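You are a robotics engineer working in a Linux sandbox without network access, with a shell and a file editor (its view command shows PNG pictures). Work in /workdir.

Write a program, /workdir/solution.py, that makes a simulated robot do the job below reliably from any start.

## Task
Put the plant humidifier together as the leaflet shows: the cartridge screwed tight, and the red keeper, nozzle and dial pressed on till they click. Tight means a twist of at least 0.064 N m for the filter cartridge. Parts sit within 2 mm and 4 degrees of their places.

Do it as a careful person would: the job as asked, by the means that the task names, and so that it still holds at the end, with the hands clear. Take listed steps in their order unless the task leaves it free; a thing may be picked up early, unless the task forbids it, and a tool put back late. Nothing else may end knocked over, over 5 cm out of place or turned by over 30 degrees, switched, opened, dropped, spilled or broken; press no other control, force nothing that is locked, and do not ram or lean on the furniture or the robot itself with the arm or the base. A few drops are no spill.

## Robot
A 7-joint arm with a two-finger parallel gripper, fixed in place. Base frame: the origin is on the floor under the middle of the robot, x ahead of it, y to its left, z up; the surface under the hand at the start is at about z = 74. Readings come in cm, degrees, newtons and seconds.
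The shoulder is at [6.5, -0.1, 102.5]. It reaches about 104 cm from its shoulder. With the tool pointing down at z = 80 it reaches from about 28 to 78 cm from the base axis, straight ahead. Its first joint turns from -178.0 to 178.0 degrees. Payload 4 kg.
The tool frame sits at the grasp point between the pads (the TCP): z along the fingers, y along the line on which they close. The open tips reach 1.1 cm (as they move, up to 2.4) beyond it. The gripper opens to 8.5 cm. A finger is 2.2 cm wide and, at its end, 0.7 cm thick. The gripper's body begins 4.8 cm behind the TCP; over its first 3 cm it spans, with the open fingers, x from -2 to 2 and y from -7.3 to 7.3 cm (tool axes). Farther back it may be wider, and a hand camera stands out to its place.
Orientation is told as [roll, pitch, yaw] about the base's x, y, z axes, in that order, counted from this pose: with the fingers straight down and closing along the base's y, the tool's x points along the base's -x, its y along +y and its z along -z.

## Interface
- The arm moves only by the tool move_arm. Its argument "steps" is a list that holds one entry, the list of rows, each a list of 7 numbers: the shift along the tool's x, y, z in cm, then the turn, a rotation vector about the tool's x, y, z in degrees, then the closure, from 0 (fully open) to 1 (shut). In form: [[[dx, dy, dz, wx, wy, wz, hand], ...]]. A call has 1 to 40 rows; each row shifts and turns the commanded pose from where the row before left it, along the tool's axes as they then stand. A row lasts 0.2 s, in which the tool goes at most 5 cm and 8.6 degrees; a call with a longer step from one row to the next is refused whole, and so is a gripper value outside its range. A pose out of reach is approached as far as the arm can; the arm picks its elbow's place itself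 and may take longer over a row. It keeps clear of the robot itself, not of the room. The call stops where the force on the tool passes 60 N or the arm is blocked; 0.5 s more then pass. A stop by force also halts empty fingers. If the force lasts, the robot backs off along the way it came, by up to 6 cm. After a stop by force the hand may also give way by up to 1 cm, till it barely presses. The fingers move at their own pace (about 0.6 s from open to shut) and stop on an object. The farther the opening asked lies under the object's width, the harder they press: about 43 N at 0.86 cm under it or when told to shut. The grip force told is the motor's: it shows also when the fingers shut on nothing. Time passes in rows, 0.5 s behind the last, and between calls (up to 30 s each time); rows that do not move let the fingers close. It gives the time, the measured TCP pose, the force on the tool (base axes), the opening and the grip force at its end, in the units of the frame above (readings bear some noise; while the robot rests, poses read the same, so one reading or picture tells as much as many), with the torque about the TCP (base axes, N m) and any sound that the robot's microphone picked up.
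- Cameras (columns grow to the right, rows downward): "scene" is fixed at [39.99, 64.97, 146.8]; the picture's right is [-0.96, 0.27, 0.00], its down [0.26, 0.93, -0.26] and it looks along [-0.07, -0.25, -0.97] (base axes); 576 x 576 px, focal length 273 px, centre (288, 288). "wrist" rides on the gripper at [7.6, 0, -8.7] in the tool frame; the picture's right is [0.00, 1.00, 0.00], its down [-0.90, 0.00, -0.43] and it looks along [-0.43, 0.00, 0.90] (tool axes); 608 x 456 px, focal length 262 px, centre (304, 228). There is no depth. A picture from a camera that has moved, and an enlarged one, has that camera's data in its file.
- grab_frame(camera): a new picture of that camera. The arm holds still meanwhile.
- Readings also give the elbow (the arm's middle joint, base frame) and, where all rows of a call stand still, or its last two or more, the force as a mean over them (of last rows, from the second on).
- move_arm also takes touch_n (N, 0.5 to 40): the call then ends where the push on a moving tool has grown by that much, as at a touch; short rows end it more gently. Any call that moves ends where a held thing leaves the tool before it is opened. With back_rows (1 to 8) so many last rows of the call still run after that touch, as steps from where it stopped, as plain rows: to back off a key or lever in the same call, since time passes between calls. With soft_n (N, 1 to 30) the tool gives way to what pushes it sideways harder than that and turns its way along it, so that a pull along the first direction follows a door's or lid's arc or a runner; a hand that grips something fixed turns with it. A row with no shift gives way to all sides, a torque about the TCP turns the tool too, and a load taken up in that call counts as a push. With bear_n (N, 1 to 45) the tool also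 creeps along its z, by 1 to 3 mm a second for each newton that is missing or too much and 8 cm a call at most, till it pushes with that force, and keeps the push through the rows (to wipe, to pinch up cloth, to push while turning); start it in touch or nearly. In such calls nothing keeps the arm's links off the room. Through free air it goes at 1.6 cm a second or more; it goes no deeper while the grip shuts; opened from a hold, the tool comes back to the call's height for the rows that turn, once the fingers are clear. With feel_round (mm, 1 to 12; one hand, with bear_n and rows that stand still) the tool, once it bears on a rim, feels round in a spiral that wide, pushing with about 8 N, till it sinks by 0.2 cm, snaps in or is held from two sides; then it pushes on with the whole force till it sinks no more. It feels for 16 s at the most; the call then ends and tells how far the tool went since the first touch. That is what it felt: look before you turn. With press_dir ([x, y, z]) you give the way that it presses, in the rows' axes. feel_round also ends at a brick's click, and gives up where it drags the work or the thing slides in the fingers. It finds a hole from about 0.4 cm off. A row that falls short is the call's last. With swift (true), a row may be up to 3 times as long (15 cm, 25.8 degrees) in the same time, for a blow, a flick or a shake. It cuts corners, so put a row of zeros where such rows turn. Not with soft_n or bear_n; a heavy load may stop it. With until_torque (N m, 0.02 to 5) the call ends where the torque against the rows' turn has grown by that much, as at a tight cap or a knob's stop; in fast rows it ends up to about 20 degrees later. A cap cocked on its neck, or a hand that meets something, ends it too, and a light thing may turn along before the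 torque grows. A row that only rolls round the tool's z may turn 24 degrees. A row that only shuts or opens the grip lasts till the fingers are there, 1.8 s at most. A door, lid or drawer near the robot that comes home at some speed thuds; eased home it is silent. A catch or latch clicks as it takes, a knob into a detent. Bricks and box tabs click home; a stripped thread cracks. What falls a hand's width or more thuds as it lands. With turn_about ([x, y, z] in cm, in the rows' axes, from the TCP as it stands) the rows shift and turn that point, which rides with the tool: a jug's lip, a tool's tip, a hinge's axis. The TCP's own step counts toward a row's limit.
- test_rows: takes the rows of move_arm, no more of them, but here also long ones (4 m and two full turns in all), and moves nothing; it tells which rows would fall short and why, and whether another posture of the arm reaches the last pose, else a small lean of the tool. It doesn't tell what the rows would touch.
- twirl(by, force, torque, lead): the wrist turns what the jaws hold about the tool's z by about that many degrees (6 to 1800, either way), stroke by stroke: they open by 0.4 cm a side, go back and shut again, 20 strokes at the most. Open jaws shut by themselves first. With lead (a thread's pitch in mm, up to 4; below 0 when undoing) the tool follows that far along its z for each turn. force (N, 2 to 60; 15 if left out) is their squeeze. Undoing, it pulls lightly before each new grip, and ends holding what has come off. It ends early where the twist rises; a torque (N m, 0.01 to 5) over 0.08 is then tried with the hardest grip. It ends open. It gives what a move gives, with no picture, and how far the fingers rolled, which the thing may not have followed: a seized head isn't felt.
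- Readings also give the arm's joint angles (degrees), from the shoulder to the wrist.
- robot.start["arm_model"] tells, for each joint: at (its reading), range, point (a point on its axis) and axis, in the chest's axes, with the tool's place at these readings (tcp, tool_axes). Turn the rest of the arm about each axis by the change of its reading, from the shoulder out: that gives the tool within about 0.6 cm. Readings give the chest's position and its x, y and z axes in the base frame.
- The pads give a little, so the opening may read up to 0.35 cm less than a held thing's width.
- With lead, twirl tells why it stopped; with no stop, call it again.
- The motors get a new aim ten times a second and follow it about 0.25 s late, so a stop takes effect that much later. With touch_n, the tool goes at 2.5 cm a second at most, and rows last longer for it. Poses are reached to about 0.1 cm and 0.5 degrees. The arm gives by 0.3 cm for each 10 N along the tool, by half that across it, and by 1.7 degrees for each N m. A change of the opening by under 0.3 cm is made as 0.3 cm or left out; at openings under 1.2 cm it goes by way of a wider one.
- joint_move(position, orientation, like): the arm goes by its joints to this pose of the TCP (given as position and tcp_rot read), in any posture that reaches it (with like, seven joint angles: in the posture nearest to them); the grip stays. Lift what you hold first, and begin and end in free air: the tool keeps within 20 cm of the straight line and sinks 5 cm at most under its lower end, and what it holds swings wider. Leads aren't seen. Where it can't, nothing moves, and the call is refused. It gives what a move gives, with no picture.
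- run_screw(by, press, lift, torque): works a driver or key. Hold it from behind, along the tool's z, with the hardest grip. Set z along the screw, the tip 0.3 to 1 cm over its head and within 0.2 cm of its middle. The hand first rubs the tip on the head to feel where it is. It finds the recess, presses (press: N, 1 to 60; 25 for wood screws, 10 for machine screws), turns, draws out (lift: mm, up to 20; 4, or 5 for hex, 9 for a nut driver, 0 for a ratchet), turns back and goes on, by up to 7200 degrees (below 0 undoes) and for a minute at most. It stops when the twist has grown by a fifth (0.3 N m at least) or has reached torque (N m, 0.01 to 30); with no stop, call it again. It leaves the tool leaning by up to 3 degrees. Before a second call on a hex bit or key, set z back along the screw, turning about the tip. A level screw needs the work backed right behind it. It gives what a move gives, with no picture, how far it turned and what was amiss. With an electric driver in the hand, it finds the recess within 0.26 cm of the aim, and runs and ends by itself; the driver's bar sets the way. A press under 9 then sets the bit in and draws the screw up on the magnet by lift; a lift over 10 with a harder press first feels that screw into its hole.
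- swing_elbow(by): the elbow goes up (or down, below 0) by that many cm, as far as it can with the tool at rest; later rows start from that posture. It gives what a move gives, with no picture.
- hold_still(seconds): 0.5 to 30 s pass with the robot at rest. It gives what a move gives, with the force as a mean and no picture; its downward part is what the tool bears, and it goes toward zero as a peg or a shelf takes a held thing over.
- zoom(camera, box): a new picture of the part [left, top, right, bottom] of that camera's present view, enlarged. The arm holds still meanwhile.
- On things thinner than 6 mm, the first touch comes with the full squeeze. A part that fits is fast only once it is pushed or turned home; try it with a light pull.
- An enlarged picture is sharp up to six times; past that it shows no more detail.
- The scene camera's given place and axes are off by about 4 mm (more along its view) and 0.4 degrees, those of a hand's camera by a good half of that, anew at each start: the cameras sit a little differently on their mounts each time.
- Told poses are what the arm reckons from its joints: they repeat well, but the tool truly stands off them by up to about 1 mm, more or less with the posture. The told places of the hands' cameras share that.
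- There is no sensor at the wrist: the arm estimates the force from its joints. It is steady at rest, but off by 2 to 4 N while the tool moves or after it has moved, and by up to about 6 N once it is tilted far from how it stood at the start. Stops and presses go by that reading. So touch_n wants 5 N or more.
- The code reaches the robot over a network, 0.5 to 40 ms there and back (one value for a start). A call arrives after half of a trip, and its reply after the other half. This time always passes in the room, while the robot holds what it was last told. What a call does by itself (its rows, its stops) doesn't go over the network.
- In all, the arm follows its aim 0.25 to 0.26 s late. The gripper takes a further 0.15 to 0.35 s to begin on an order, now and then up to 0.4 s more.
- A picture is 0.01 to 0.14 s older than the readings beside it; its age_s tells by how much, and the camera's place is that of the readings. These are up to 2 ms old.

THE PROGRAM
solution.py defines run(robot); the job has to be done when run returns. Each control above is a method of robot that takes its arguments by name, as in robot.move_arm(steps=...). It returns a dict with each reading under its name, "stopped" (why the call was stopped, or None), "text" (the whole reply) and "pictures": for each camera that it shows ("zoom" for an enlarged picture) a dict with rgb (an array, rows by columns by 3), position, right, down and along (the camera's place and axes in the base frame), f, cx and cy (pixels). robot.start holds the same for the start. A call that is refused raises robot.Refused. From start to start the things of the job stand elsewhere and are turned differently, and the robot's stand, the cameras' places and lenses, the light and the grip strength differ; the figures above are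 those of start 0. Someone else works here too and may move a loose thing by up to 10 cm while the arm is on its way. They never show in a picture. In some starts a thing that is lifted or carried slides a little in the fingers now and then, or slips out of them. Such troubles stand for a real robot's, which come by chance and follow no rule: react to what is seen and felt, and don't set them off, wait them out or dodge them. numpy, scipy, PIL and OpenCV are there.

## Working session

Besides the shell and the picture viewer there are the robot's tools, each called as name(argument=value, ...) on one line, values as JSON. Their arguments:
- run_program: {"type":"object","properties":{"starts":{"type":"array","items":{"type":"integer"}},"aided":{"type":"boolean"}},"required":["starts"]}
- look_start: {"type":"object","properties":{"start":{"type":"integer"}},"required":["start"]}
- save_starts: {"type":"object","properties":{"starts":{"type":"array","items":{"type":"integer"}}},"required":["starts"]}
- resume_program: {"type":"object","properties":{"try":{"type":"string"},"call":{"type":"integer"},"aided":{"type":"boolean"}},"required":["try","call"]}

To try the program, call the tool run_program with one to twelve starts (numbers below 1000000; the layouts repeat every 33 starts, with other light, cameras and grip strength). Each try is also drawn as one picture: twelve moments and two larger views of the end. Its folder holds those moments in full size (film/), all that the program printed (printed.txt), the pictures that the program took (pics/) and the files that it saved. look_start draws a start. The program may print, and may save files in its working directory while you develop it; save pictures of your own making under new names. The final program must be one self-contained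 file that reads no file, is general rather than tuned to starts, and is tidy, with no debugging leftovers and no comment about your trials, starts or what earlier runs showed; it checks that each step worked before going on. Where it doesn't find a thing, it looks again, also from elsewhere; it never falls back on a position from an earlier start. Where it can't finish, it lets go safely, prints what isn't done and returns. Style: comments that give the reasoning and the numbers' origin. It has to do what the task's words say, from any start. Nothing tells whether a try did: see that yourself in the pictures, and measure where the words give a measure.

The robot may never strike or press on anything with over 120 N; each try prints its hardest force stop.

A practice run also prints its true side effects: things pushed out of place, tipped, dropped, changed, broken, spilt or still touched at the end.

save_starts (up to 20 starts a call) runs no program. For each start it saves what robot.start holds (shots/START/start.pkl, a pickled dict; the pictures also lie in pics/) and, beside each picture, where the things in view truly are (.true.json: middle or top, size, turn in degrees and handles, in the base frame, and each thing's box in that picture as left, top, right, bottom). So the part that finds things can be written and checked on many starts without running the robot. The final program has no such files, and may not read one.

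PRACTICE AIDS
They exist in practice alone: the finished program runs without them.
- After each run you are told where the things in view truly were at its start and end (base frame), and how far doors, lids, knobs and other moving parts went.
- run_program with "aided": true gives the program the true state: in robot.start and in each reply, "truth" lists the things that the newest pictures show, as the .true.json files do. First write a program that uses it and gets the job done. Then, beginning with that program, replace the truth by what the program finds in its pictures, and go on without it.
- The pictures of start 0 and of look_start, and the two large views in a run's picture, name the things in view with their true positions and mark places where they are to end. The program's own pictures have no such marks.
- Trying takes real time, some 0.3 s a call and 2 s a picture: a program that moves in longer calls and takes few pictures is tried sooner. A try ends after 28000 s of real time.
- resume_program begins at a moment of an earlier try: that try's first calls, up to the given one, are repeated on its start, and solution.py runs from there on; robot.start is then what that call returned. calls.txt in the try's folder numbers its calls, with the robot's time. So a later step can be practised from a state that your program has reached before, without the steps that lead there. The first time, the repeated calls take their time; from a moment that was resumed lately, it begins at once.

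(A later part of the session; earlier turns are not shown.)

run_program(starts=[200,201,202,203,204,205,206,207,208,209,210,211])

```text
start 200: the program ran to its end; ended at 990 s after 603 calls; force stops 0; side effects: none; picture: runs/042_start200/film.png
truly, at the start (base frame, cm): humidifier base middle [43.1, 50.1, 77.0], turned -45.0 degrees; float ring middle [38.9, 36.6, 74.7], turned -81.0 degrees; humidifier tank middle [36.2, 63.3, 79.0], turned -128.0 degrees; mist pipe middle [63.4, 41.1, 81.5], turned 116.0 degrees; tank lid middle [46.9, 30.2, 75.4], turned -131.0 degrees; float keeper middle [39.3, 24.2, 74.7], turned -5.0 degrees; filter cartridge middle [33.7, 42.6, 75.3], turned -49.0 degrees; mist nozzle middle [27.2, 56.6, 75.3], turned -104.0 degrees; mist dial middle [17.9, 41.1, 74.9], turned -93.0 degrees
truly, at the end (base frame, cm): humidifier base middle [43.1, 50.5, 77.0], turned -48.0 degrees; humidifier tank middle [44.9, 52.0, 83.4], turned -137.0 degrees; mist pipe middle [44.9, 52.1, 84.9], turned 133.0 degrees; tank lid middle [44.8, 52.0, 89.1], turned -119.0 degrees; mist nozzle middle [44.9, 52.1, 92.8], turned -120.0 degrees; mist dial middle [38.3, 46.2, 77.8], turned 8.0 degrees; heat sink middle [6.4, 65.5, 75.5], turned 135.0 degrees; thumb knob middle [18.9, 69.5, 75.3], turned 135.0 degrees
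At the float ring: the float ring slipped out of the fingers.
At the lid: the lid slipped out of the fingers.
The humidifier is put together.

start 201: the program ran to its end; ended at 1141 s after 692 calls; force stops 0; side effects: none; picture: runs/042_start201/film.png
truly, at the start (base frame, cm): humidifier base middle [27.7, 38.6, 77.0], turned -134.0 degrees; float ring middle [57.3, 38.7, 74.7], turned 49.0 degrees; humidifier tank middle [42.6, 42.5, 79.0], turned -136.0 degrees; mist pipe middle [62.2, 18.3, 81.5], turned 133.0 degrees; tank lid middle [55.0, 26.4, 75.4], turned -129.0 degrees; float keeper middle [34.6, 23.2, 74.7], turned -121.0 degrees; filter cartridge middle [39.4, 26.6, 75.3], turned 133.0 degrees; mist nozzle middle [65.9, 32.6, 75.3], turned 42.0 degrees; mist dial middle [43.7, 19.1, 74.9], turned -69.0 degrees; white name label middle [71.4, 4.2, 78.7], turned -45.0 degrees; purple name label middle [75.7, 8.5, 78.7], turned -45.0 degrees; label holder middle [73.5, 6.4, 75.5], turned -45.0 degrees
truly, at the end (base frame, cm): humidifier base middle [27.5, 38.4, 77.0], turned -136.0 degrees; humidifier tank middle [29.2, 36.7, 83.4], turned -128.0 degrees; tank lid middle [29.2, 36.7, 89.1], turned -95.0 degrees; mist nozzle middle [29.2, 36.7, 92.8], turned 87.0 degrees; mist dial middle [23.1, 43.0, 77.8], turned 31.0 degrees; thumb knob middle [22.4, 58.9, 75.3], turned 135.0 degrees; heat sink middle [10.0, 54.9, 75.5], turned 135.0 degrees; heat sink middle [15.5, 60.5, 75.5], turned 135.0 degrees; thumb knob middle [27.7, 64.2, 75.3], turned 135.0 degrees; lamp shade middle [20.8, 66.0, 76.2], turned 135.0 degrees; light module middle [1.7, 54.3, 74.9], turned 135.0 degrees
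At the keeper: the keeper has been moved.
At the cartridge: the cartridge slipped out of the fingers.
The humidifier is put together.

start 202: the program ran to its end; ended at 1054 s after 634 calls; force stops 0; side effects: none; picture: runs/042_start202/film.png
truly, at the start (base frame, cm): humidifier base middle [59.1, 40.4, 77.0], turned -55.0 degrees; float ring middle [47.4, 32.1, 74.7], turned 11.0 degrees; humidifier tank middle [44.0, 51.6, 79.0], turned 37.0 degrees; mist pipe middle [78.8, 39.3, 81.5], turned 164.0 degrees; tank lid middle [70.1, 22.1, 75.4], turned 27.0 degrees; float keeper middle [48.8, 25.0, 74.7], turned 151.0 degrees; filter cartridge middle [39.1, 40.7, 75.3], turned -57.0 degrees; mist nozzle middle [55.7, 17.6, 75.3], turned -159.0 degrees; mist dial middle [73.0, 48.9, 74.9], turned 161.0 degrees
truly, at the end (base frame, cm): humidifier base middle [59.3, 40.6, 77.0], turned -59.0 degrees; humidifier tank middle [61.3, 41.9, 83.4], turned 21.0 degrees; tank lid middle [61.3, 41.9, 89.1], turned 45.0 degrees; mist nozzle middle [61.3, 41.8, 92.8], turned 159.0 degrees; mist dial middle [53.8, 37.2, 77.8], turned -79.0 degrees
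At the float ring: the float ring has been moved.
The humidifier is put together.

start 203: the program ran to its end; ended at 899 s after 545 calls; force stops 0; side effects: none; picture: runs/042_start203/film.png
truly, at the start (base frame, cm): humidifier base middle [52.4, 40.1, 77.0], turned -38.0 degrees; float ring middle [55.9, 15.6, 74.7], turned -54.0 degrees; humidifier tank middle [39.9, 58.1, 79.0], turned 28.0 degrees; mist pipe middle [69.9, 38.6, 81.5], turned 165.0 degrees; tank lid middle [62.1, 29.2, 75.4], turned 133.0 degrees; float keeper middle [37.5, 34.5, 74.7], turned -150.0 degrees; filter cartridge middle [42.9, 28.6, 75.3], turned -168.0 degrees; mist nozzle middle [53.7, 23.9, 75.3], turned -70.0 degrees; mist dial middle [28.9, 52.3, 74.9], turned 93.0 degrees; white name label middle [78.5, 11.3, 78.7], turned -45.0 degrees; purple name label middle [82.7, 15.6, 78.7], turned -45.0 degrees
truly, at the end (base frame, cm): humidifier base middle [52.4, 40.2, 77.0], turned -37.0 degrees; humidifier tank middle [53.8, 42.1, 83.4], turned 8.0 degrees; mist pipe middle [53.8, 42.1, 84.9], turned 174.0 degrees; tank lid middle [53.8, 42.1, 89.1], turned 145.0 degrees; mist nozzle middle [53.8, 42.1, 92.8], turned -58.0 degrees; mist dial middle [48.5, 35.1, 77.8], turned -54.0 degrees
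The humidifier is put together.

start 204: the program ran to its end; ended at 1159 s after 700 calls; force stops 0; side effects: none; picture: runs/042_start204/film.png
truly, at the start (base frame, cm): humidifier base middle [42.8, 45.4, 77.0], turned -35.0 degrees; float ring middle [29.3, 47.6, 74.7], turned -72.0 degrees; humidifier tank middle [33.3, 60.5, 79.0], turned -60.0 degrees; mist pipe middle [62.0, 39.5, 81.5], turned 134.0 degrees; tank lid middle [52.5, 34.4, 75.4], turned 135.0 degrees; float keeper middle [43.3, 30.1, 74.7], turned 36.0 degrees; filter cartridge middle [16.7, 59.1, 75.3], turned 68.0 degrees; mist nozzle middle [47.9, 24.5, 75.3], turned 6.0 degrees; mist dial middle [33.6, 29.6, 74.9], turned 27.0 degrees; heat sink middle [6.4, 65.5, 75.5], turned 135.0 degrees; thumb knob middle [18.9, 69.5, 75.3], turned 135.0 degrees; heat sink middle [12.0, 71.1, 75.5], turned 135.0 degrees; light module middle [-1.8, 64.9, 74.9], turned 135.0 degrees; thumb knob middle [24.2, 74.8, 75.3], turned 135.0 degrees; lamp shade middle [17.3, 76.7, 76.2], turned 135.0 degrees
truly, at the end (base frame, cm): humidifier base middle [43.1, 45.7, 77.0], turned -40.0 degrees; humidifier tank middle [44.6, 47.5, 83.4], turned -75.0 degrees; mist pipe middle [44.6, 47.4, 84.9], turned 150.0 degrees; tank lid middle [44.7, 47.5, 89.1], turned 152.0 degrees; mist nozzle middle [44.6, 47.4, 92.8], turned 27.0 degrees; mist dial middle [38.9, 40.8, 77.8], turned 1.0 degrees; heat sink middle [6.4, 65.5, 75.5], turned 135.0 degrees; thumb knob middle [18.9, 69.5, 75.3], turned 135.0 degrees
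At the lid: the lid slipped out of the fingers.
At the dial: the dial slipped out of the fingers.
The humidifier is put together.

start 205: the program ran to its end; ended at 1101 s after 686 calls; force stops 0; side effects: none; picture: runs/042_start205/film.png
truly, at the start (base frame, cm): humidifier base middle [44.0, 39.4, 77.0], turned -46.0 degrees; float ring middle [31.4, 29.5, 74.7], turned 160.0 degrees; humidifier tank middle [29.2, 53.5, 79.0], turned 84.0 degrees; mist pipe middle [67.6, 38.9, 81.5], turned 110.0 degrees; tank lid middle [57.6, 28.3, 75.4], turned 120.0 degrees; float keeper middle [58.0, 44.1, 74.7], turned -7.0 degrees; filter cartridge middle [39.8, 47.8, 75.3], turned -51.0 degrees; mist nozzle middle [74.6, 44.1, 75.3], turned -25.0 degrees; mist dial middle [46.2, 25.2, 74.9], turned 173.0 degrees; white name label middle [71.4, 11.3, 78.7], turned -45.0 degrees; purple corm cup middle [76.2, 3.7, 77.6], turned -125.0 degrees; purple name label middle [75.7, 15.6, 78.7], turned -45.0 degrees; label holder middle [73.5, 13.4, 75.5], turned -45.0 degrees; white corm cup middle [82.0, -2.1, 77.6], turned 135.0 degrees; white corm cup middle [82.6, 10.0, 77.6], turned 175.0 degrees
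truly, at the end (base frame, cm): humidifier base middle [41.1, 36.7, 77.0], turned -94.0 degrees; humidifier tank middle [43.5, 36.5, 83.4], turned 61.0 degrees; mist pipe middle [43.5, 36.6, 84.9], turned 122.0 degrees; tank lid middle [43.5, 36.5, 89.1], turned 135.0 degrees; mist nozzle middle [43.5, 36.5, 92.8], turned 18.0 degrees; mist dial middle [34.8, 37.2, 77.8], turned -17.0 degrees; heat sink middle [10.0, 62.0, 75.5], turned 135.0 degrees; thumb knob middle [22.4, 66.0, 75.3], turned 135.0 degrees; heat sink middle [15.5, 67.5, 75.5], turned 135.0 degrees; light module middle [1.7, 61.4, 74.9], turned 135.0 degrees
At the nozzle: the pipe is no longer where it was.
The humidifier is put together.

start 206: the program ran to its end; ended at 1043 s after 635 calls; force stops 0; side effects: none; picture: runs/042_start206/film.png
truly, at the start (base frame, cm): humidifier base middle [52.1, 38.2, 77.0], turned -18.0 degrees; float ring middle [30.6, 48.4, 74.7], turned -111.0 degrees; humidifier tank middle [40.5, 60.4, 79.0], turned -129.0 degrees; mist pipe middle [69.4, 27.1, 81.5], turned 134.0 degrees; tank lid middle [59.8, 20.3, 75.4], turned 151.0 degrees; float keeper middle [45.2, 14.4, 74.7], turned 145.0 degrees; filter cartridge middle [17.0, 51.3, 75.3], turned 152.0 degrees; mist nozzle middle [30.5, 36.9, 75.3], turned 120.0 degrees; mist dial middle [40.0, 30.4, 74.9], turned 60.0 degrees; heat sink middle [13.5, 58.5, 75.5], turned 135.0 degrees; thumb knob middle [26.0, 62.4, 75.3], turned 135.0 degrees; heat sink middle [19.0, 64.0, 75.5], turned 135.0 degrees; light module middle [5.2, 57.8, 74.9], turned 135.0 degrees; lamp shade middle [24.3, 69.6, 76.2], turned 135.0 degrees; thumb knob middle [31.3, 67.7, 75.3], turned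 135.0 degrees
truly, at the end (base frame, cm): humidifier base middle [52.1, 38.4, 77.0], turned -26.0 degrees; humidifier tank middle [53.1, 40.5, 83.4], turned -152.0 degrees; mist pipe middle [53.2, 40.5, 84.9], turned 152.0 degrees; tank lid middle [53.1, 40.5, 89.1], turned 170.0 degrees; mist nozzle middle [53.2, 40.5, 92.8], turned 67.0 degrees; mist dial middle [49.3, 32.7, 77.8], turned -7.0 degrees
At the cartridge: the cartridge slipped out of the fingers.
At the cartridge: the cartridge has been moved.
At the nozzle: the nozzle slipped out of the fingers.
The humidifier is put together.

start 207: the program ran to its end; ended at 952 s after 564 calls; force stops 0; side effects: none; picture: runs/042_start207/film.png
truly, at the start (base frame, cm): humidifier base middle [42.6, 46.4, 77.0], turned 144.0 degrees; float ring middle [25.2, 48.9, 74.7], turned -151.0 degrees; humidifier tank middle [32.4, 64.0, 79.0], turned 31.0 degrees; mist pipe middle [69.1, 40.4, 81.5], turned 142.0 degrees; tank lid middle [52.2, 34.3, 75.4], turned 133.0 degrees; float keeper middle [13.7, 60.3, 74.7], turned -103.0 degrees; filter cartridge middle [33.7, 30.1, 75.3], turned -24.0 degrees; mist nozzle middle [40.5, 24.4, 75.3], turned 133.0 degrees; mist dial middle [49.1, 22.2, 74.9], turned 71.0 degrees; white name label middle [67.9, 14.8, 78.7], turned -45.0 degrees; purple name label middle [72.1, 19.1, 78.7], turned -45.0 degrees; label holder middle [70.0, 17.0, 75.5], turned -45.0 degrees; purple corm cup middle [72.7, 7.2, 77.6], turned -125.0 degrees; white corm cup middle [79.1, 13.6, 77.6], turned 175.0 degrees; white corm cup middle [78.5, 1.4, 77.6], turned 135.0 degrees; purple corm cup middle [85.4, 19.9, 77.6], turned -45.0 degrees
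truly, at the end (base frame, cm): humidifier base middle [36.1, 42.9, 77.0], turned -84.0 degrees; humidifier tank middle [38.4, 43.1, 83.4], turned 18.0 degrees; mist pipe middle [38.5, 43.1, 84.9], turned 178.0 degrees; tank lid middle [38.4, 43.1, 89.1], turned 150.0 degrees; mist nozzle middle [38.5, 43.1, 92.8], turned 152.0 degrees; mist dial middle [29.7, 42.2, 77.8], turned -166.0 degrees; heat sink middle [6.4, 65.5, 75.5], turned 135.0 degrees; thumb knob middle [18.9, 69.5, 75.3], turned 135.0 degrees; light module middle [-1.8, 64.9, 74.9], turned 135.0 degrees; heat sink middle [12.0, 71.1, 75.5], turned 135.0 degrees
The humidifier is put together.

start 208: the program ran to its end; ended at 997 s after 587 calls; force stops 0; side effects: none; picture: runs/042_start208/film.png
truly, at the start (base frame, cm): humidifier base middle [48.0, 44.6, 77.0], turned -36.0 degrees; float ring middle [33.3, 40.6, 74.7], turned -15.0 degrees; humidifier tank middle [36.8, 61.7, 79.0], turned -117.0 degrees; mist pipe middle [69.4, 35.0, 81.5], turned 104.0 degrees; tank lid middle [59.9, 26.6, 75.4], turned -63.0 degrees; float keeper middle [47.5, 23.5, 74.7], turned -151.0 degrees; filter cartridge middle [56.7, 37.4, 75.3], turned -140.0 degrees; mist nozzle middle [63.6, 43.2, 75.3], turned -164.0 degrees; mist dial middle [37.4, 35.1, 74.9], turned 161.0 degrees; white name label middle [75.0, 14.8, 78.7], turned -45.0 degrees; purple corm cup middle [79.8, 7.2, 77.6], turned -125.0 degrees
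truly, at the end (base frame, cm): humidifier base middle [48.0, 44.9, 77.0], turned -43.0 degrees; humidifier tank middle [49.7, 46.6, 83.4], turned -134.0 degrees; mist pipe middle [49.7, 46.6, 84.9], turned 123.0 degrees; tank lid middle [49.7, 46.5, 89.1], turned -41.0 degrees; mist nozzle middle [49.7, 46.6, 92.8], turned 163.0 degrees; mist dial middle [43.7, 40.2, 77.8], turned -20.0 degrees; heat sink middle [13.5, 65.5, 75.5], turned 135.0 degrees
At the nozzle: the nozzle has been moved.
The humidifier is put together.

start 209: the program ran to its end; ended at 1021 s after 636 calls; force stops 0; side effects: none; picture: runs/042_start209/film.png
truly, at the start (base frame, cm): humidifier base middle [55.2, 46.7, 77.0], turned -34.0 degrees; float ring middle [42.5, 29.3, 74.7], turned 74.0 degrees; humidifier tank middle [36.0, 59.1, 79.0], turned 58.0 degrees; mist pipe middle [67.5, 36.3, 81.5], turned 168.0 degrees; tank lid middle [59.7, 28.7, 75.4], turned -128.0 degrees; float keeper middle [48.8, 33.0, 74.7], turned 21.0 degrees; filter cartridge middle [44.0, 36.4, 75.3], turned -46.0 degrees; mist nozzle middle [69.8, 45.2, 75.3], turned -149.0 degrees; mist dial middle [35.1, 34.0, 74.9], turned -2.0 degrees; white name label middle [75.0, 14.8, 78.7], turned -45.0 degrees
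truly, at the end (base frame, cm): humidifier base middle [33.9, 44.1, 77.0], turned -80.0 degrees; humidifier tank middle [36.3, 44.5, 83.4], turned 51.0 degrees; mist pipe middle [36.3, 44.5, 84.9], turned -166.0 degrees; tank lid middle [36.2, 44.5, 89.1], turned -99.0 degrees; mist nozzle middle [36.3, 44.5, 92.8], turned -128.0 degrees; mist dial middle [27.6, 43.0, 77.8], turned -133.0 degrees; heat sink middle [13.5, 65.5, 75.5], turned 135.0 degrees; light module middle [5.2, 64.9, 74.9], turned 135.0 degrees; heat sink middle [19.0, 71.1, 75.5], turned 135.0 degrees; thumb knob middle [26.0, 69.5, 75.3], turned 135.0 degrees
At the cartridge: the cartridge slipped out of the fingers.
The humidifier is put together.

start 210: the program ran to its end; ended at 967 s after 598 calls; force stops 0; side effects: none; picture: runs/042_start210/film.png
truly, at the start (base frame, cm): humidifier base middle [40.0, 39.3, 77.0], turned -40.0 degrees; float ring middle [43.9, 27.5, 74.7], turned 135.0 degrees; humidifier tank middle [26.4, 52.9, 79.0], turned 160.0 degrees; mist pipe middle [55.3, 21.5, 81.5], turned 157.0 degrees; tank lid middle [51.6, 31.6, 75.4], turned 135.0 degrees; float keeper middle [27.2, 34.8, 74.7], turned -112.0 degrees; filter cartridge middle [36.2, 18.7, 75.3], turned -18.0 degrees; mist nozzle middle [47.6, 12.0, 75.3], turned -158.0 degrees; mist dial middle [41.1, 16.1, 74.9], turned -163.0 degrees; white name label middle [67.9, 7.8, 78.7], turned -45.0 degrees; purple name label middle [72.1, 12.0, 78.7], turned -45.0 degrees; purple corm cup middle [72.7, 0.1, 77.6], turned -125.0 degrees; label holder middle [70.0, 9.9, 75.5], turned -45.0 degrees; white corm cup middle [79.1, 6.5, 77.6], turned 175.0 degrees; white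 corm cup middle [78.5, -5.7, 77.6], turned 135.0 degrees
truly, at the end (base frame, cm): humidifier base middle [39.3, 42.9, 77.0], turned -92.0 degrees; humidifier tank middle [41.8, 42.7, 83.4], turned 144.0 degrees; mist pipe middle [41.8, 42.8, 84.9], turned -178.0 degrees; tank lid middle [41.8, 42.7, 89.1], turned 172.0 degrees; mist nozzle middle [41.8, 42.8, 92.8], turned -121.0 degrees; mist dial middle [32.9, 43.1, 77.8], turned -40.0 degrees; heat sink middle [6.4, 58.5, 75.5], turned 135.0 degrees; thumb knob middle [18.9, 62.4, 75.3], turned 135.0 degrees; heat sink middle [12.0, 64.0, 75.5], turned 135.0 degrees; light module middle [-1.8, 57.8, 74.9], turned 135.0 degrees; thumb knob middle [24.2, 67.7, 75.3], turned 135.0 degrees; lamp shade middle [17.3, 69.6, 76.2], turned 135.0 degrees
At the tank: the tank has been moved.
The humidifier is put together.

start 211: the program ran to its end; ended at 755 s after 532 calls; force stops 0; side effects: none; picture: runs/042_start211/film.png
truly, at the start (base frame, cm): humidifier base middle [55.7, 37.1, 77.0], turned -57.0 degrees; float ring middle [45.8, 22.0, 74.7], turned 175.0 degrees; humidifier tank middle [37.0, 52.2, 79.0], turned -116.0 degrees; mist pipe middle [79.6, 33.8, 81.5], turned 151.0 degrees; tank lid middle [67.8, 26.3, 75.4], turned 133.0 degrees; filter cartridge middle [32.8, 34.1, 75.3], turned -134.0 degrees; mist nozzle middle [64.3, 15.0, 75.3], turned -150.0 degrees; mist dial middle [44.4, 41.4, 74.9], turned 32.0 degrees; heat sink middle [20.6, 58.5, 75.5], turned 135.0 degrees; thumb knob middle [33.0, 62.4, 75.3], turned 135.0 degrees; heat sink middle [26.1, 64.0, 75.5], turned 135.0 degrees; light module middle [12.3, 57.8, 74.9], turned 135.0 degrees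; lamp shade middle [31.4, 69.6, 76.2], turned 135.0 degrees; thumb knob middle [38.3, 67.7, 75.3], turned 135.0 degrees
truly, at the end (base frame, cm): humidifier base middle [61.2, 44.1, 77.0], turned -54.0 degrees; float ring middle [61.2, 48.1, 78.1], turned 65.0 degrees; humidifier tank middle [37.0, 52.2, 79.0], turned -116.0 degrees; mist pipe middle [79.6, 33.8, 81.5], turned 151.0 degrees; tank lid middle [67.8, 26.3, 75.4], turned 133.0 degrees; float keeper middle [61.2, 48.1, 79.9], turned -115.0 degrees; filter cartridge middle [32.8, 34.1, 75.3], turned -134.0 degrees; mist nozzle middle [64.3, 15.0, 75.3], turned -150.0 degrees; mist dial middle [44.4, 41.4, 74.9], turned 32.0 degrees; heat sink middle [20.6, 58.5, 75.5], turned 135.0 degrees; light module middle [12.3, 57.8, 74.9], turned 135.0 degrees; heat sink middle [26.1, 64.0, 75.5], turned 135.0 degrees; thumb knob middle [33.0, 62.4, 75.3], turned 135.0 degrees; lamp shade middle [31.4, 69.6, 76.2], turned 135.0 degrees
At the float ring: the base is not where it was.
At the cartridge: the hand cannot get at the cartridge.
At the cartridge: the hand cannot get at the cartridge.
At the cartridge: the hand cannot get at the cartridge.
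At the cartridge: the hand cannot get at the cartridge.
At the cartridge: the hand cannot get at the cartridge.
At the cartridge: the hand cannot get at the cartridge.
At the cartridge: the hand cannot get at the cartridge.
At the cartridge: the hand cannot get at the cartridge.
At the cartridge: the hand cannot get at the cartridge.
At the cartridge: the hand cannot get at the cartridge.
At the cartridge: the hand cannot get at the cartridge.
At the cartridge: the hand cannot get at the cartridge.
At the cartridge: the hand cannot get at the cartridge.
At the cartridge: the hand cannot get at the cartridge.
At the cartridge: the hand cannot get at the cartridge.
At the cartridge: the hand cannot get at the cartridge.
At the cartridge: the hand cannot get at the cartridge.
At the cartridge: the hand cannot get at the cartridge.
Not done: cartridge, tank, pipe, lid, nozzle, dial.
```

View /workdir/runs/042_start211/film.png

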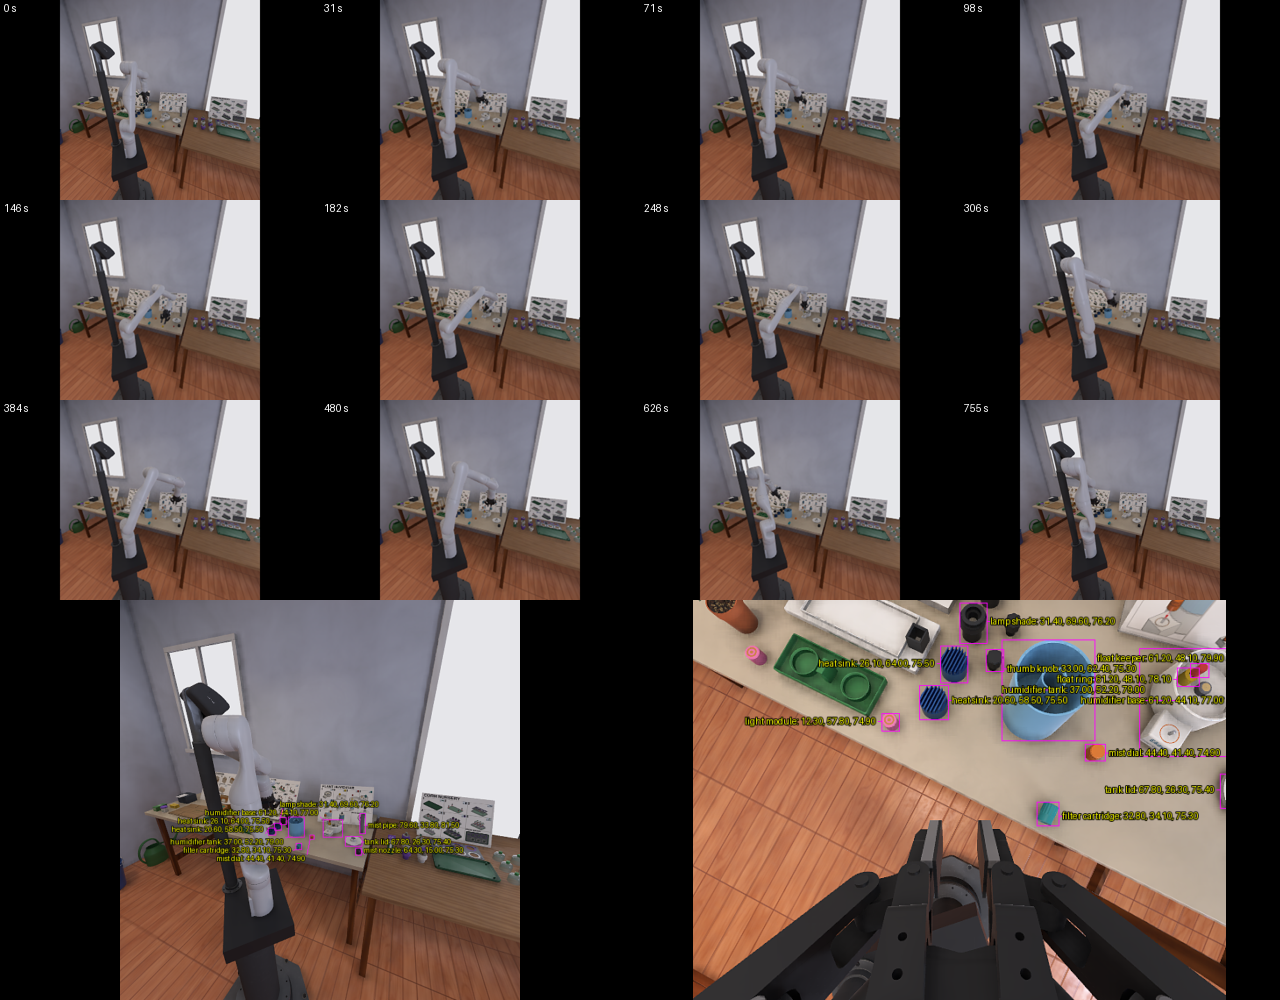

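```bash
cd /workdir && ls runs/042_start211 runs/042_start211/pics | head -150; grep -n "cannot get at" src/*.py; wc -l src/*.py
```

```text
runs/042_start211:
calls.txt
film
film.png
pics
printed.txt
solution.py

runs/042_start211/pics:
000_scene.json
000_scene.png
000_wrist.json
000_wrist.png
011_wrist.json
011_wrist.png
012_zoom.json
012_zoom.png
013_zoom.json
013_zoom.png
014_zoom.json
014_zoom.png
015_zoom.json
015_zoom.png
016_zoom.json
016_zoom.png
025_wrist.json
025_wrist.png
026_zoom.json
026_zoom.png
027_zoom.json
027_zoom.png
028_zoom.json
028_zoom.png
032_wrist.json
032_wrist.png
033_zoom.json
033_zoom.png
039_zoom.json
039_zoom.png
043_wrist.json
043_wrist.png
047_zoom.json
047_zoom.png
051_wrist.json
051_wrist.png
052_zoom.json
052_zoom.png
053_zoom.json
053_zoom.png
054_zoom.json
054_zoom.png
055_zoom.json
055_zoom.png
056_zoom.json
056_zoom.png
057_zoom.json
057_zoom.png
058_zoom.json
058_zoom.png
059_zoom.json
059_zoom.png
060_zoom.json
060_zoom.png
066_zoom.json
066_zoom.png
070_wrist.json
070_wrist.png
074_zoom.json
074_zoom.png
080_zoom.json
080_zoom.png
086_zoom.json
086_zoom.png
092_wrist.json
092_wrist.png
093_zoom.json
093_zoom.png
094_zoom.json
094_zoom.png
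095_zoom.json
095_zoom.png
096_zoom.json
096_zoom.png
097_zoom.json
097_zoom.png
098_zoom.json
098_zoom.png
099_zoom.json
099_zoom.png
100_zoom.json
100_zoom.png
106_wrist.json
106_wrist.png
110_wrist.json
110_wrist.png
111_zoom.json
111_zoom.png
124_zoom.json
124_zoom.png
125_zoom.json
125_zoom.png
131_zoom.json
131_zoom.png
143_zoom.json
143_zoom.png
148_wrist.json
148_wrist.png
149_zoom.json
149_zoom.png
150_zoom.json
150_zoom.png
151_zoom.json
151_zoom.png
152_zoom.json
152_zoom.png
153_zoom.json
153_zoom.png
154_zoom.json
154_zoom.png
155_zoom.json
155_zoom.png
156_zoom.json
156_zoom.png
162_wrist.json
162_wrist.png
166_wrist.json
166_wrist.png
167_zoom.json
167_zoom.png
179_zoom.json
179_zoom.png
180_zoom.json
180_zoom.png
185_zoom.json
185_zoom.png
204_zoom.json
204_zoom.png
208_wrist.json
208_wrist.png
209_zoom.json
209_zoom.png
210_zoom.json
210_zoom.png
211_zoom.json
211_zoom.png
212_zoom.json
212_zoom.png
213_zoom.json
213_zoom.png
214_zoom.json
src/60_bench.py:338:            raise Trouble(f"the hand cannot get at the {part.name}")
src/80_fitter.py:238:            raise Trouble(f"the fingertips cannot get at the {part.name}")
     9 src/00_header.py
   249 src/10_geometry.py
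   202 src/20_parts.py
   220 src/30_vision.py
   209 src/40_finding.py
   138 src/50_arm.py
   508 src/60_bench.py
   350 src/70_scout.py
   353 src/80_fitter.py
  2238 total
```

```bash
cd /workdir && cat src/60_bench.py
```

```text
# --------------------------------------------------------------------------
# Grips. A grip is the part's pose in the tool frame. The pads close across the part's
# axis, so the hand may turn freely about it between taking and placing. Only a part
# that lies awkwardly is taken by its ends, to be laid down in a better place.
# --------------------------------------------------------------------------

PAD = 1.1       # half a pad's width
ROOM = 0.7      # how far the jaws open beyond a part to let it go
HOVER = 4.0     # from so far above, the hand comes straight down
MARGIN = 1.5    # the room that it keeps round itself on its way
INLAND = 14.0   # a small part that falls a hand's length may bounce and roll so far
HANDY = (42.0, 63.0)    # between these distances from the shoulder it may both point down and tilt
HEADINGS = np.arange(-150.0, 151.0, 15.0)    # counted from outward
TILTS = np.arange(-65.0, 66.0, 5.0)

# A way to take a part: its cost, the hand's pose, and the opening on the way down.
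Grasp = namedtuple("Grasp", "cost hand opening")
# A way to set a part down: where, the hand's heading, and the part's quarter turns from upright.
Berth = namedtuple("Berth", "spot heading quarters")
# A part's way from a grasp to a berth, or to its seat if there is no berth.
Move = namedtuple("Move", "cost part grasp berth", defaults=[None])


def standing_grip(part, tilt):
    """The grip on an upright part; a tilted pad takes it near its lower corner."""
    axes = hand_axes(0.0, tilt)
    edge = np.array([-0.65 * np.clip(tilt / 25.0, -1, 1), 0.0, tip_reach(part.waist)])
    height = part.tips_at + (PAD - abs(edge[0])) * abs(np.sin(np.radians(tilt)))
    return relative((height * Z - axes @ edge, axes), (np.zeros(3), np.eye(3)))


def lying_grasps(part, pose, side, tilt, by_ends=False):
    """The hand's poses at a lying part, with the camera at its top (side 1) or foot (-1).

    To take it by its ends, the hand is a quarter turn farther round.
    """
    foot, axis = pose[0], pose[1][:, 2]
    heading = azimuth(side * axis) + 90.0 * by_ends
    axes, slant = hand_axes(heading, tilt), np.clip(tilt / 25.0, -1, 1)
    # The pads' lower corner goes 0.3 over the surface. For standing the part up, it goes
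    # so far from the foot that the other corner will be clear of the table. Between the
    # ends it stays short of the middle, so that the other corner is not beyond the part.
    along = 0.35 + 2 * PAD * np.cos(np.radians(tilt)) if side * tilt < -20 and not by_ends else 0.0
    shares = (0.8, 0.5, 0.2) if part.long else (np.clip(along / part.height, 0.5, 0.7),)
    foot = foot - by_ends * slant * min(0.9, part.radius - 0.4) * level(heading)
    edge = axes @ [-PAD * slant, 0.0, tip_reach(part.waist)]
    return [(foot + share * part.height * axis - (part.radius - 0.3) * Z - edge, axes)
            for share in shares]


def endwise(grip):
    """1 or -1 if the part's axis runs along the closing line, else 0."""
    return round(grip[1][1, 2])


def width_in(part, grip):
    return part.height if endwise(grip) else part.waist


def upright_tilt(grip):
    """The hand's tilt at which the part in it is upright.

    Held by its ends it never is; then it counts as lying with the hand straight down.
    """
    return -90.0 if endwise(grip) else np.degrees(np.arctan2(grip[1][0, 2], -grip[1][2, 2]))


def holding(grip, foot, heading):
    """The hand's pose that has the held part upright, with its foot at a place."""
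    axes = hand_axes(heading, upright_tilt(grip))
    return foot - axes @ grip[0], axes


def berthed(part, grip, berth):
    """The hand's pose at a berth, and how far the part has to drop for the pads to stay clear."""
    axes = hand_axes(berth.heading, upright_tilt(grip) + 90.0 * berth.quarters)
    middle = berth.spot + Z * (part.radius if berth.quarters % 2 else part.height / 2)
    point = middle - axes @ (grip[0] + grip[1][:, 2] * part.height / 2)
    lowest = point[2] + axes[2, 2] * tip_reach(part.waist) - PAD * abs(axes[2, 0])
    drop = max(0.0, berth.spot[2] + 0.2 - lowest)
    return (point + drop * Z, axes), drop


def cheapest(options):
    """The first-ranked of (cost, ...) options, or None if none has a finite cost."""
    return min((o for o in options if np.isfinite(o[0])), key=lambda o: o[0], default=None)


# --------------------------------------------------------------------------
# What stands on the bench, and plans for the hand among it
# --------------------------------------------------------------------------

class Bench:
    def __init__(self):
        self.top = 74.0    # the task's figure; measured later with the camera's mount
        self.kit = make_kit()
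        self.base, *self.steps = self.kit.values()
        self.ground = None
        self.unrest, self.dice = 0.0, np.random.default_rng(0)

    def whim(self):
        """A chance cost, so that a plan that has failed is not made again just as it was."""
        return self.dice.uniform(0.0, self.unrest)

    def stir(self, amount):
        """Let chance count for more, up to what a tight place costs."""
        self.unrest = min(0.6, self.unrest + amount)

    def table(self, points):
        return points[..., 2] - self.top

    def parts(self, *skipped):
        """The parts whose places are known, as obstacles."""
        return [p.obstacle() for p in self.kit.values() if p.pose is not None and p not in skipped]

    def things(self, *skipped):
        return self.parts(*skipped) + ([self.ground.distance] if self.ground else [])

    def place(self, part, pose):
        """Note a part's pose; what is seated on it goes along."""
        part.pose = pose
        for other in self.kit.values():
            if other.host is part and other.seated:
                self.place(other, pose and (other.seat, np.eye(3)))

    def lose(self, part, where=None):
        """Forget a part's pose; it is to be looked for again, and may lie any way up."""
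        part.last_seen = part.middle if where is None else where
        part.seated, part.done, part.tumbled = False, False, True
        self.place(part, None)
        if part is self.base and not self.kit["keeper"].seated:    # a jolt may throw the ring off
            self.kit["float ring"].done = False

    def surfaces(self):
        """Heights and colours of what a dropped part may lie on: the table, and the bowl or lid."""
        lid = self.kit["lid"]
        rise = lid.rise + LID_PLATE if lid.seated else FLOOR
        return [(self.top, "table"), (self.top + rise, "white")]

    def on_table(self, points):
        """Which points are on the free table and within the arm's reach; the map may lack 6 cm."""
        near = reach(points) < 92.0
        if not self.ground:
            return near
        return near & (self.ground.inland(points) > -6.0) & (self.ground.distance(points) > 0.0)

    def rests(self, part, pose):
        """Whether a part can be there: on the table beside the others, or on the base's top."""
        with self.supposing():
            part.pose = pose
            middle, aloft = part.middle, part.bottom[2] > self.top + 1.0
        if aloft:
            return self.base.pose is not None and norm((middle - self.base.pose[0])[:2]) < 5.5
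        return self.on_table(middle) and all(
            norm((middle - other.middle)[:2]) > (other.radius + part.radius) / 2
            for other in self.kit.values() if other is not part and other.pose)

    @contextmanager
    def supposing(self):
        """Changes to the parts' poses within this are taken back."""
        poses = {part: part.pose for part in self.kit.values()}
        try:
            yield
        finally:
            for part, pose in poses.items():
                part.pose = pose

    def rate(self, pose, opening, rise=HOVER, own=None):
        """The cost of bringing the hand straight down to a pose; infinite if it cannot be done."""
        postures = [posture(*raised(pose, height)) for height in (-0.5, rise)]
        if any(joints is None for joints in postures):
            return np.inf
        balls = hand_balls(opening)
        swept = np.vstack([placed(balls, raised(pose, h)) for h in np.linspace(0, rise, 4)])
        if clearance(swept, [self.table] + ([own.obstacle()] if own else [])) < 0.1:
            return np.inf
        if own:    # the camera has to see the part that is to be taken, too
            eye = pose[0] + pose[1] @ CAMERA_AT + rise * Z
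            sight = np.linspace([*eye, 0.0], [*(pose[0] + pose[1][:, 2]), 1.0], 16)[:-3]
            swept = np.vstack([swept, sight])
        room = clearance(swept, self.things(own))
        if room < 0.25:
            return np.inf
        return max(map(strain, postures)) + 0.6 * np.exp(-room / 0.8) + self.whim()

    def grasps(self, part, by_ends=False):
        """The best grasp at each tilt, with 0.8 between pad and part, or 0.4 where it is tight."""
        bottom, width = part.bottom, part.height if by_ends else part.waist
        if part.lying:
            groups = [[hand] for side, tilt in product((1, -1), TILTS)
                      for hand in lying_grasps(part, part.pose, side, tilt, by_ends)]
        elif part is self.base:    # by its boss, closing between the post and the stud
            groups = [[holding(standing_grip(part, t), bottom, azimuth(side * part.pose[1][:, 1]))]
                      for side in (1, -1) for t in (0.0, 10.0, 20.0)]
        else:
            headings = outward(bottom) + HEADINGS
            groups = [[holding(standing_grip(part, t), bottom, heading) for heading in headings]
                      for t in TILTS[np.abs(TILTS) <= 50]]

        def best(group, opening, penalty):
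            penalty += abs(heading_and_tilt(group[0][1])[1]) / 100
            return cheapest(Grasp(penalty + self.rate(hand, opening, own=part), hand, opening)
                            for hand in group)

        return list(filter(None, (best(group, width + 1.6, 0.0) or best(group, width + 0.8, 0.4)
                                  for group in groups)))

    def seating(self, part, grip):
        """The cost and the hand's heading for bringing a part in that grip to its seat."""
        if part.fastening == "screwed":    # the hand swings all round, about its own axis
            if abs(upright_tilt(grip)) > 2.5:
                return np.inf, None
            swept = [placed(hand_balls(part.waist + 1.2), holding(grip, part.seat, heading))
                     for heading in range(0, 360, 20)]
            if clearance(np.vstack(swept), self.things(self.base, part)) < 0.2:
                return np.inf, None
        foot, rise = part.seat + part.drop * Z, max(HOVER, part.depth + 1.5)
        return cheapest((self.rate(holding(grip, foot, heading), part.waist + ROOM, rise), heading)
                        for heading in outward(foot) + HEADINGS) or (np.inf, None)

    def room_at(self, points, part):
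        """How far the table is free round the points, the part itself aside."""
        near = [distance(points + height * Z) for distance in self.parts(part) for height in (1, 4)]
        return np.min([self.ground.room(points), *near], axis=0)

    def fan(self, centre, radii, angles):
        """Points on the table at these distances from the shoulder and angles from a centre."""
        return np.array([SHOULDER * [1, 1, 0] + radius * level(outward(centre) + angle)
                         for radius, angle in product(radii, angles)]) + self.top * Z

    def handy_points(self):
        return self.fan(self.base.pose[0], np.arange(*HANDY, 1.5), np.arange(-45.0, 46.0, 1.5))

    def spots(self, part, lying, avoid):
        """Up to ten free places to set a part down; roomy, handy and near ones first."""
        points = self.handy_points()
        room = self.room_at(points, part) - (max(part.radius, part.height / 2) if lying
                                             else part.radius)
        merit = (np.minimum(room, 6.0) - 0.1 * np.abs(reach(points) - np.mean(HANDY))
                 - 0.05 * norm(points - part.middle)
                 + 0.25 * np.minimum(self.ground.inland(points), INLAND))
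        if avoid is not None:    # the hand needs up to 20 round a part
            merit += 0.4 * np.minimum(norm(points - avoid), 20.0)
        spots = []
        for i in np.argsort(-merit):
            if len(spots) < 10 and room[i] > 1.5 and all(norm(points[i] - s) > 5 for s in spots):
                spots.append(points[i])
        return spots

    def standing_up(self, part, pose, onward):
        """The cost of standing a part up that lay so.

        Setting it down costs the same wherever it lay; onward keeps that for each grip.
        """
        costs = []
        with self.supposing():
            part.pose = pose
            for side, tilt in product((1, -1), (45.0, 55.0, 65.0)):
                hand = lying_grasps(part, pose, side, -side * tilt)[0]
                grasp = Grasp(0.0, hand, part.waist + 1.6)
                cost = self.rate(grasp.hand, grasp.opening, own=part)
                if np.isfinite(cost) and (side, tilt) not in onward:
                    move = self.berthing(part, [grasp], False)
                    onward[side, tilt] = move.cost if move else np.inf
                costs.append(cost + onward.get((side, tilt), 0.0))
        return min(costs)

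    def berthing(self, part, grasps, lying, avoid=None):
        """The cheapest move that leaves a part upright, or lying, in a handy place."""
        options, onward, spots, start = [], {}, self.spots(part, lying, avoid), part.pose
        ways = list(product(grasps, (1, -1) if lying else (0,), HEADINGS))
        with self.supposing():
            part.pose = None
            for spot in spots:
                later = {}    # what standing it up from this spot will cost
                for grasp, quarters, heading in ways:
                    grip = relative(grasp.hand, start)
                    berth = Berth(spot, outward(spot) + heading, quarters)
                    pose, drop = berthed(part, grip, berth)
                    if drop > 0.7 or abs(wrap(upright_tilt(grip) + 90 * quarters)) > TILTS[-1] + 1:
                        continue
                    cost = grasp.cost + drop + self.rate(pose, width_in(part, grip) + ROOM)
                    if lying and np.isfinite(cost):
                        way = heading, quarters, endwise(grip)
                        if way not in later:
                            later[way] = self.standing_up(part, compose(pose, grip), onward)
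                        cost += later[way]
                    options.append(Move(cost, part, grasp, berth))
                if any(move.cost < 1.5 + 0.3 * lying for move in options):
                    break
        return cheapest(options)

    def shifting(self, part, lying, avoid=None):
        """The same from all of a part's grasps; from those by its ends if no other will do."""
        move = self.berthing(part, self.grasps(part), lying, avoid)
        if not move and lying and part.lying and not part.long:
            move = self.berthing(part, self.grasps(part, by_ends=True), lying, avoid)
        return move

    def own_move(self, part):
        """The next move of a part towards its seat, or None if the hand has no room for one.

        A part that cannot go straight there is first stood up in a handy place, and one
        that cannot be stood up from where it is, is first laid down there.
        """
        grasps, start = self.grasps(part), part.pose
        with self.supposing():
            part.pose = None
            move = cheapest(
                Move(grasp.cost + self.seating(part, relative(grasp.hand, start))[0], part, grasp)
                for grasp in grasps if start[1][2, 2] > 0.9)
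            if move or part.seated or np.isinf(self.seat_cost(part)):
                return move
        return self.shifting(part, False) or self.shifting(part, True)

    def next_move(self, part):
        """The part's own move, or one by which a neighbour, or at last the base, makes room."""
        move = self.own_move(part)
        loose = [p for p in self.steps if p is not part and p.pose and not p.seated]
        loose.sort(key=lambda p: min(p.obstacle()(part.middle), p.obstacle()(part.seat)))
        for count, other in enumerate(loose[:3]):
            if move:
                break
            with self.supposing():
                for nearer in loose[:count + 1]:
                    nearer.pose = None
                helps = self.own_move(part)
            move = helps and self.shifting(other, other.lying, part.middle)
        if not move:
            with self.supposing():
                self.place(self.base, None)
                helps = part.pose is None or self.grasps(part)
            move = helps and self.base_move(bearable=0.0, gain=-0.2)
        if not move:
            self.ground = None    # a shadow or a gleam may have been mapped as clutter
            raise Trouble(f"the hand cannot get at the {part.name}")
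        return move

    def fetching(self, current):
        """A move that brings a later part near, if the growing stack would bar the way to it."""
        for count, part in enumerate(self.steps):
            if part is current or part.seated or not part.pose or not self.kit["cartridge"].done:
                continue
            with self.supposing():
                self.stack(self.steps[:count])
                barred = reach(part.middle) > HANDY[1] + 1.0 and not any(
                    grasp.cost < 0.9 for grasp in self.grasps(part))
            move = barred and self.shifting(part, part.lying)
            if move:
                return move
        return None

    def stack(self, parts):
        for part in parts:
            part.pose = part.seat, np.eye(3)

    def seat_cost(self, part):
        """The cost of seating a part in the grip that suits best."""
        return min(self.seating(part, standing_grip(part, tilt))[0] + abs(tilt) / 100
                   for tilt in (0.0, 10.0, 20.0, 30.0, 40.0))

    def base_cost(self, pose):
        """How hard the two most awkward steps would be with the base there."""
        cartridge, dial = self.kit["cartridge"], self.kit["dial"]
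        with self.supposing():
            self.place(self.base, pose)
            cost = 0.0 if cartridge.done else self.seat_cost(cartridge)
            self.stack(self.steps)    # the dial goes on beside the whole stack
            dial.pose = None
            return cost + self.seat_cost(dial)

    def base_move(self, bearable=1.3, gain=0.2):
        """A move that lowers the base's cost by the gain, if that is more than is bearable."""
        base, start = self.base, self.base.pose
        now = self.base_cost(start)
        if now < bearable or self.kit["tank"].seated:    # the tank covers the boss
            return None
        points = self.handy_points()
        options = []
        for point, off in product(points[self.room_at(points, base) > base.radius + 1.5],
                                  np.arange(-90.0, 91.0, 15.0)):
            pose = point, turn(Z * (outward(point) + 180.0 + off))
            underside = placed(base.balls[base.balls[:, 2] < 1.0], pose)[:, :3] - 0.5 * Z
            gap = self.room_at(underside, base).min() - 0.5
            # Best is well within reach, with the control box half towards the robot, room
            # for a finger all round, and little carrying.
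            far = max(0.0, reach(point) - 55.0)
            if gap > 1.0:
                options.append((far / 8 + abs(abs(off) - 45) / 120 + max(0.0, 4.0 - gap) / 2
                                + norm(point - start[0]) / 15 + 2 * self.whim(), pose))
        grasps = self.grasps(base)
        for _, pose in sorted(options, key=lambda option: option[0])[:30]:
            with self.supposing():
                base.pose = None
                ends = [compose(pose, relative(start, grasp.hand)) for grasp in grasps]
                move = cheapest(Move(grasp.cost + self.rate(end, base.waist + ROOM), base, grasp,
                                     Berth(pose[0], heading_and_tilt(end[1])[0], 0))
                                for grasp, end in zip(grasps, ends))
            if move and self.base_cost(pose) < min(now - gain, 2.0):
                return move
        return None

    def hazard(self, points):
        """About how likely a small part is to leave the table if it falls from the points.

        It bounces and rolls some 5 cm after a short fall, and 0.6 of the height after a long one.
        """
        return np.exp(-self.ground.inland(points) / np.hypot(5.0, 0.6 * self.table(points)))

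    def low_route(self, start, goal, balls):
        """The way with the least hazard from start to goal and its last step apart, or None.

        After a lift off the table it is sought by A*, in a 3 cm lattice that is sheared so
        as to hold both ends.
        """
        start = raised(start, max(0.0, MARGIN - clearance(placed(balls, start), [self.table])))
        obstacles, last = [self.table, *self.things()], np.rint((goal[0] - start[0]) / 3.0)
        if not last.any() or any(posture(*end, 1.0) is None for end in (start, goal)):
            return None
        turns = [start[1], *(axes for _, axes in swing_along(start, goal, 3.0, 3.5))]
        ends = [(end[0], gaps(placed(balls, end), obstacles)) for end in (start, goal)]
        steps = np.array(list(product((-1, 0, 1), repeat=3)))

        def pose_at(cell):
            share = norm(cell) ** 2 / (norm(cell) ** 2 + norm(last - cell) ** 2)
            point = start[0] + 3.0 * cell + share * (goal[0] - start[0] - 3.0 * last)
            return point, turns[round(share * (len(turns) - 1))]

        def room(pose):
            """The clearance, or 0 if it is too little; close to the ends it may be as there."""
            needs = np.min([own + 0.5 * norm((pose[0] - end)[:2]) for end, own in ends], axis=0)
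            found = gaps(placed(balls, pose), obstacles)
            fits = (found > np.minimum(needs, MARGIN) - 0.15).all()
            return max(found.min(), 0.01) if fits and posture(*pose, 1.0) is not None else 0.0

        ways, queue = {(): [start]}, [(0.0, 0.0, (0, 0, 0), ())]
        while queue and len(ways) < 4000:
            _, cost, cell, before = heappop(queue)
            if cell in ways:
                continue
            pose = pose_at(np.array(cell))
            gap, leg = room(pose), poses_along(ways[before][-1], pose, 1.75, 6.0)
            if not gap:
                ways[cell] = None
            elif all(map(room, leg[:-1])):
                if (cell == last).all():
                    return ways[before][1:], leg
                ways[cell] = ways[before] + leg
                # Each step costs a little in any case, and more if it is close to a thing.
                rates = 0.05 + 0.15 * np.exp(-gap / 2.0) + self.hazard(pose[0] + 1.5 * steps)
                for onward, total in zip(cell + steps, cost + rates * norm(steps)):
                    heappush(queue, (total + 0.1 * norm(last - onward), total, tuple(onward), cell))
        return None

    def route(self, start, goal, balls, step, unseen):
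        """Two legs of poses from start to goal: up and across, and down.

        The way across is as low as keeps the margin from all things, and over the height
        of unseen ones.
        """
        obstacles = [self.table, *self.things()]

        def room(poses, floor=0.0):
            swept = np.vstack([placed(balls, pose) for pose in poses])
            return min(clearance(swept, obstacles), clearance(swept, [self.table]) - floor)

        # Close to its ends a way cannot be freer than they are.
        needs = [min(MARGIN, room([pose])) - 0.15 for pose in (start, goal)]
        hop = norm((goal[0] - start[0])[:2]) < 1.0 and norm(turn_between(start[1], goal[1])) < 10
        climbs, lowest = ([start], [goal]), max(start[0][2], goal[0][2])
        for height in np.arange(lowest, max(lowest + 1.0, self.top + 44.0), 1.5):
            for climb, end, need in zip(climbs, (start, goal), needs):
                below = climb[-1][0][2]
                for z in np.linspace(below, height, 2 + int(height - below))[1:]:
                    climb.append(within_reach(raised(end, z - end[0][2])))
                    if climb[-1] is None or room(climb[-1:]) < need:
                        raise Trouble("no free way up or down for the hand")
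            tops = climbs[0][-1], climbs[1][-1]
            floor, need = (0.0, min(needs)) if hop else (unseen, MARGIN - 0.15)
            across = swing_along(*tops, step / 2, 3.5)
            if room(across, floor) >= need:
                # The arm lags, and would cut the first corner without a pause.
                return [*climbs[0][1:], tops[0], *across[::-2][::-1]], climbs[1][-2::-1]
        raise Trouble("no free way across for the hand")

    def viewpoint(self, part, height, distance, side=Z, slant=0.0, facing=0.0):
        """A free pose whose camera sees a point of a part's axis, from above or from a side."""
        target, way = part.point(height * Z), turn(np.cross(Z, side) * slant) @ Z
        if hidden(target[None], target + distance * way, self.parts(part))[0]:
            return None
        options = []
        for farther, heading, tilt in product((0, 4, 8), HEADINGS, np.arange(-10.0, 46.0, 5.0)):
            eye = target + (distance + farther) * way
            axes = hand_axes(outward(target) + heading, tilt)
            pose = eye - axes @ CAMERA_AT, axes
            # Where the target would show: the fingers fill the picture's lower part.
            seen = unit((target - eye) @ axes @ CAMERA_AXES)
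            joints = posture(*pose) if seen[2] > 0.82 and seen[1] < 0.2 else None
            if joints is not None:
                options.append((strain(joints) + 3 * (1 - seen[2]) + abs(heading - facing) / 200
                                + farther / 8 + self.whim(), pose))
        obstacles = [self.table, *self.things()]
        for _, pose in sorted(options, key=lambda option: option[0]):
            if clearance(placed(hand_balls(WIDEST), pose), obstacles) > 2.0:
                return pose
        return None
```

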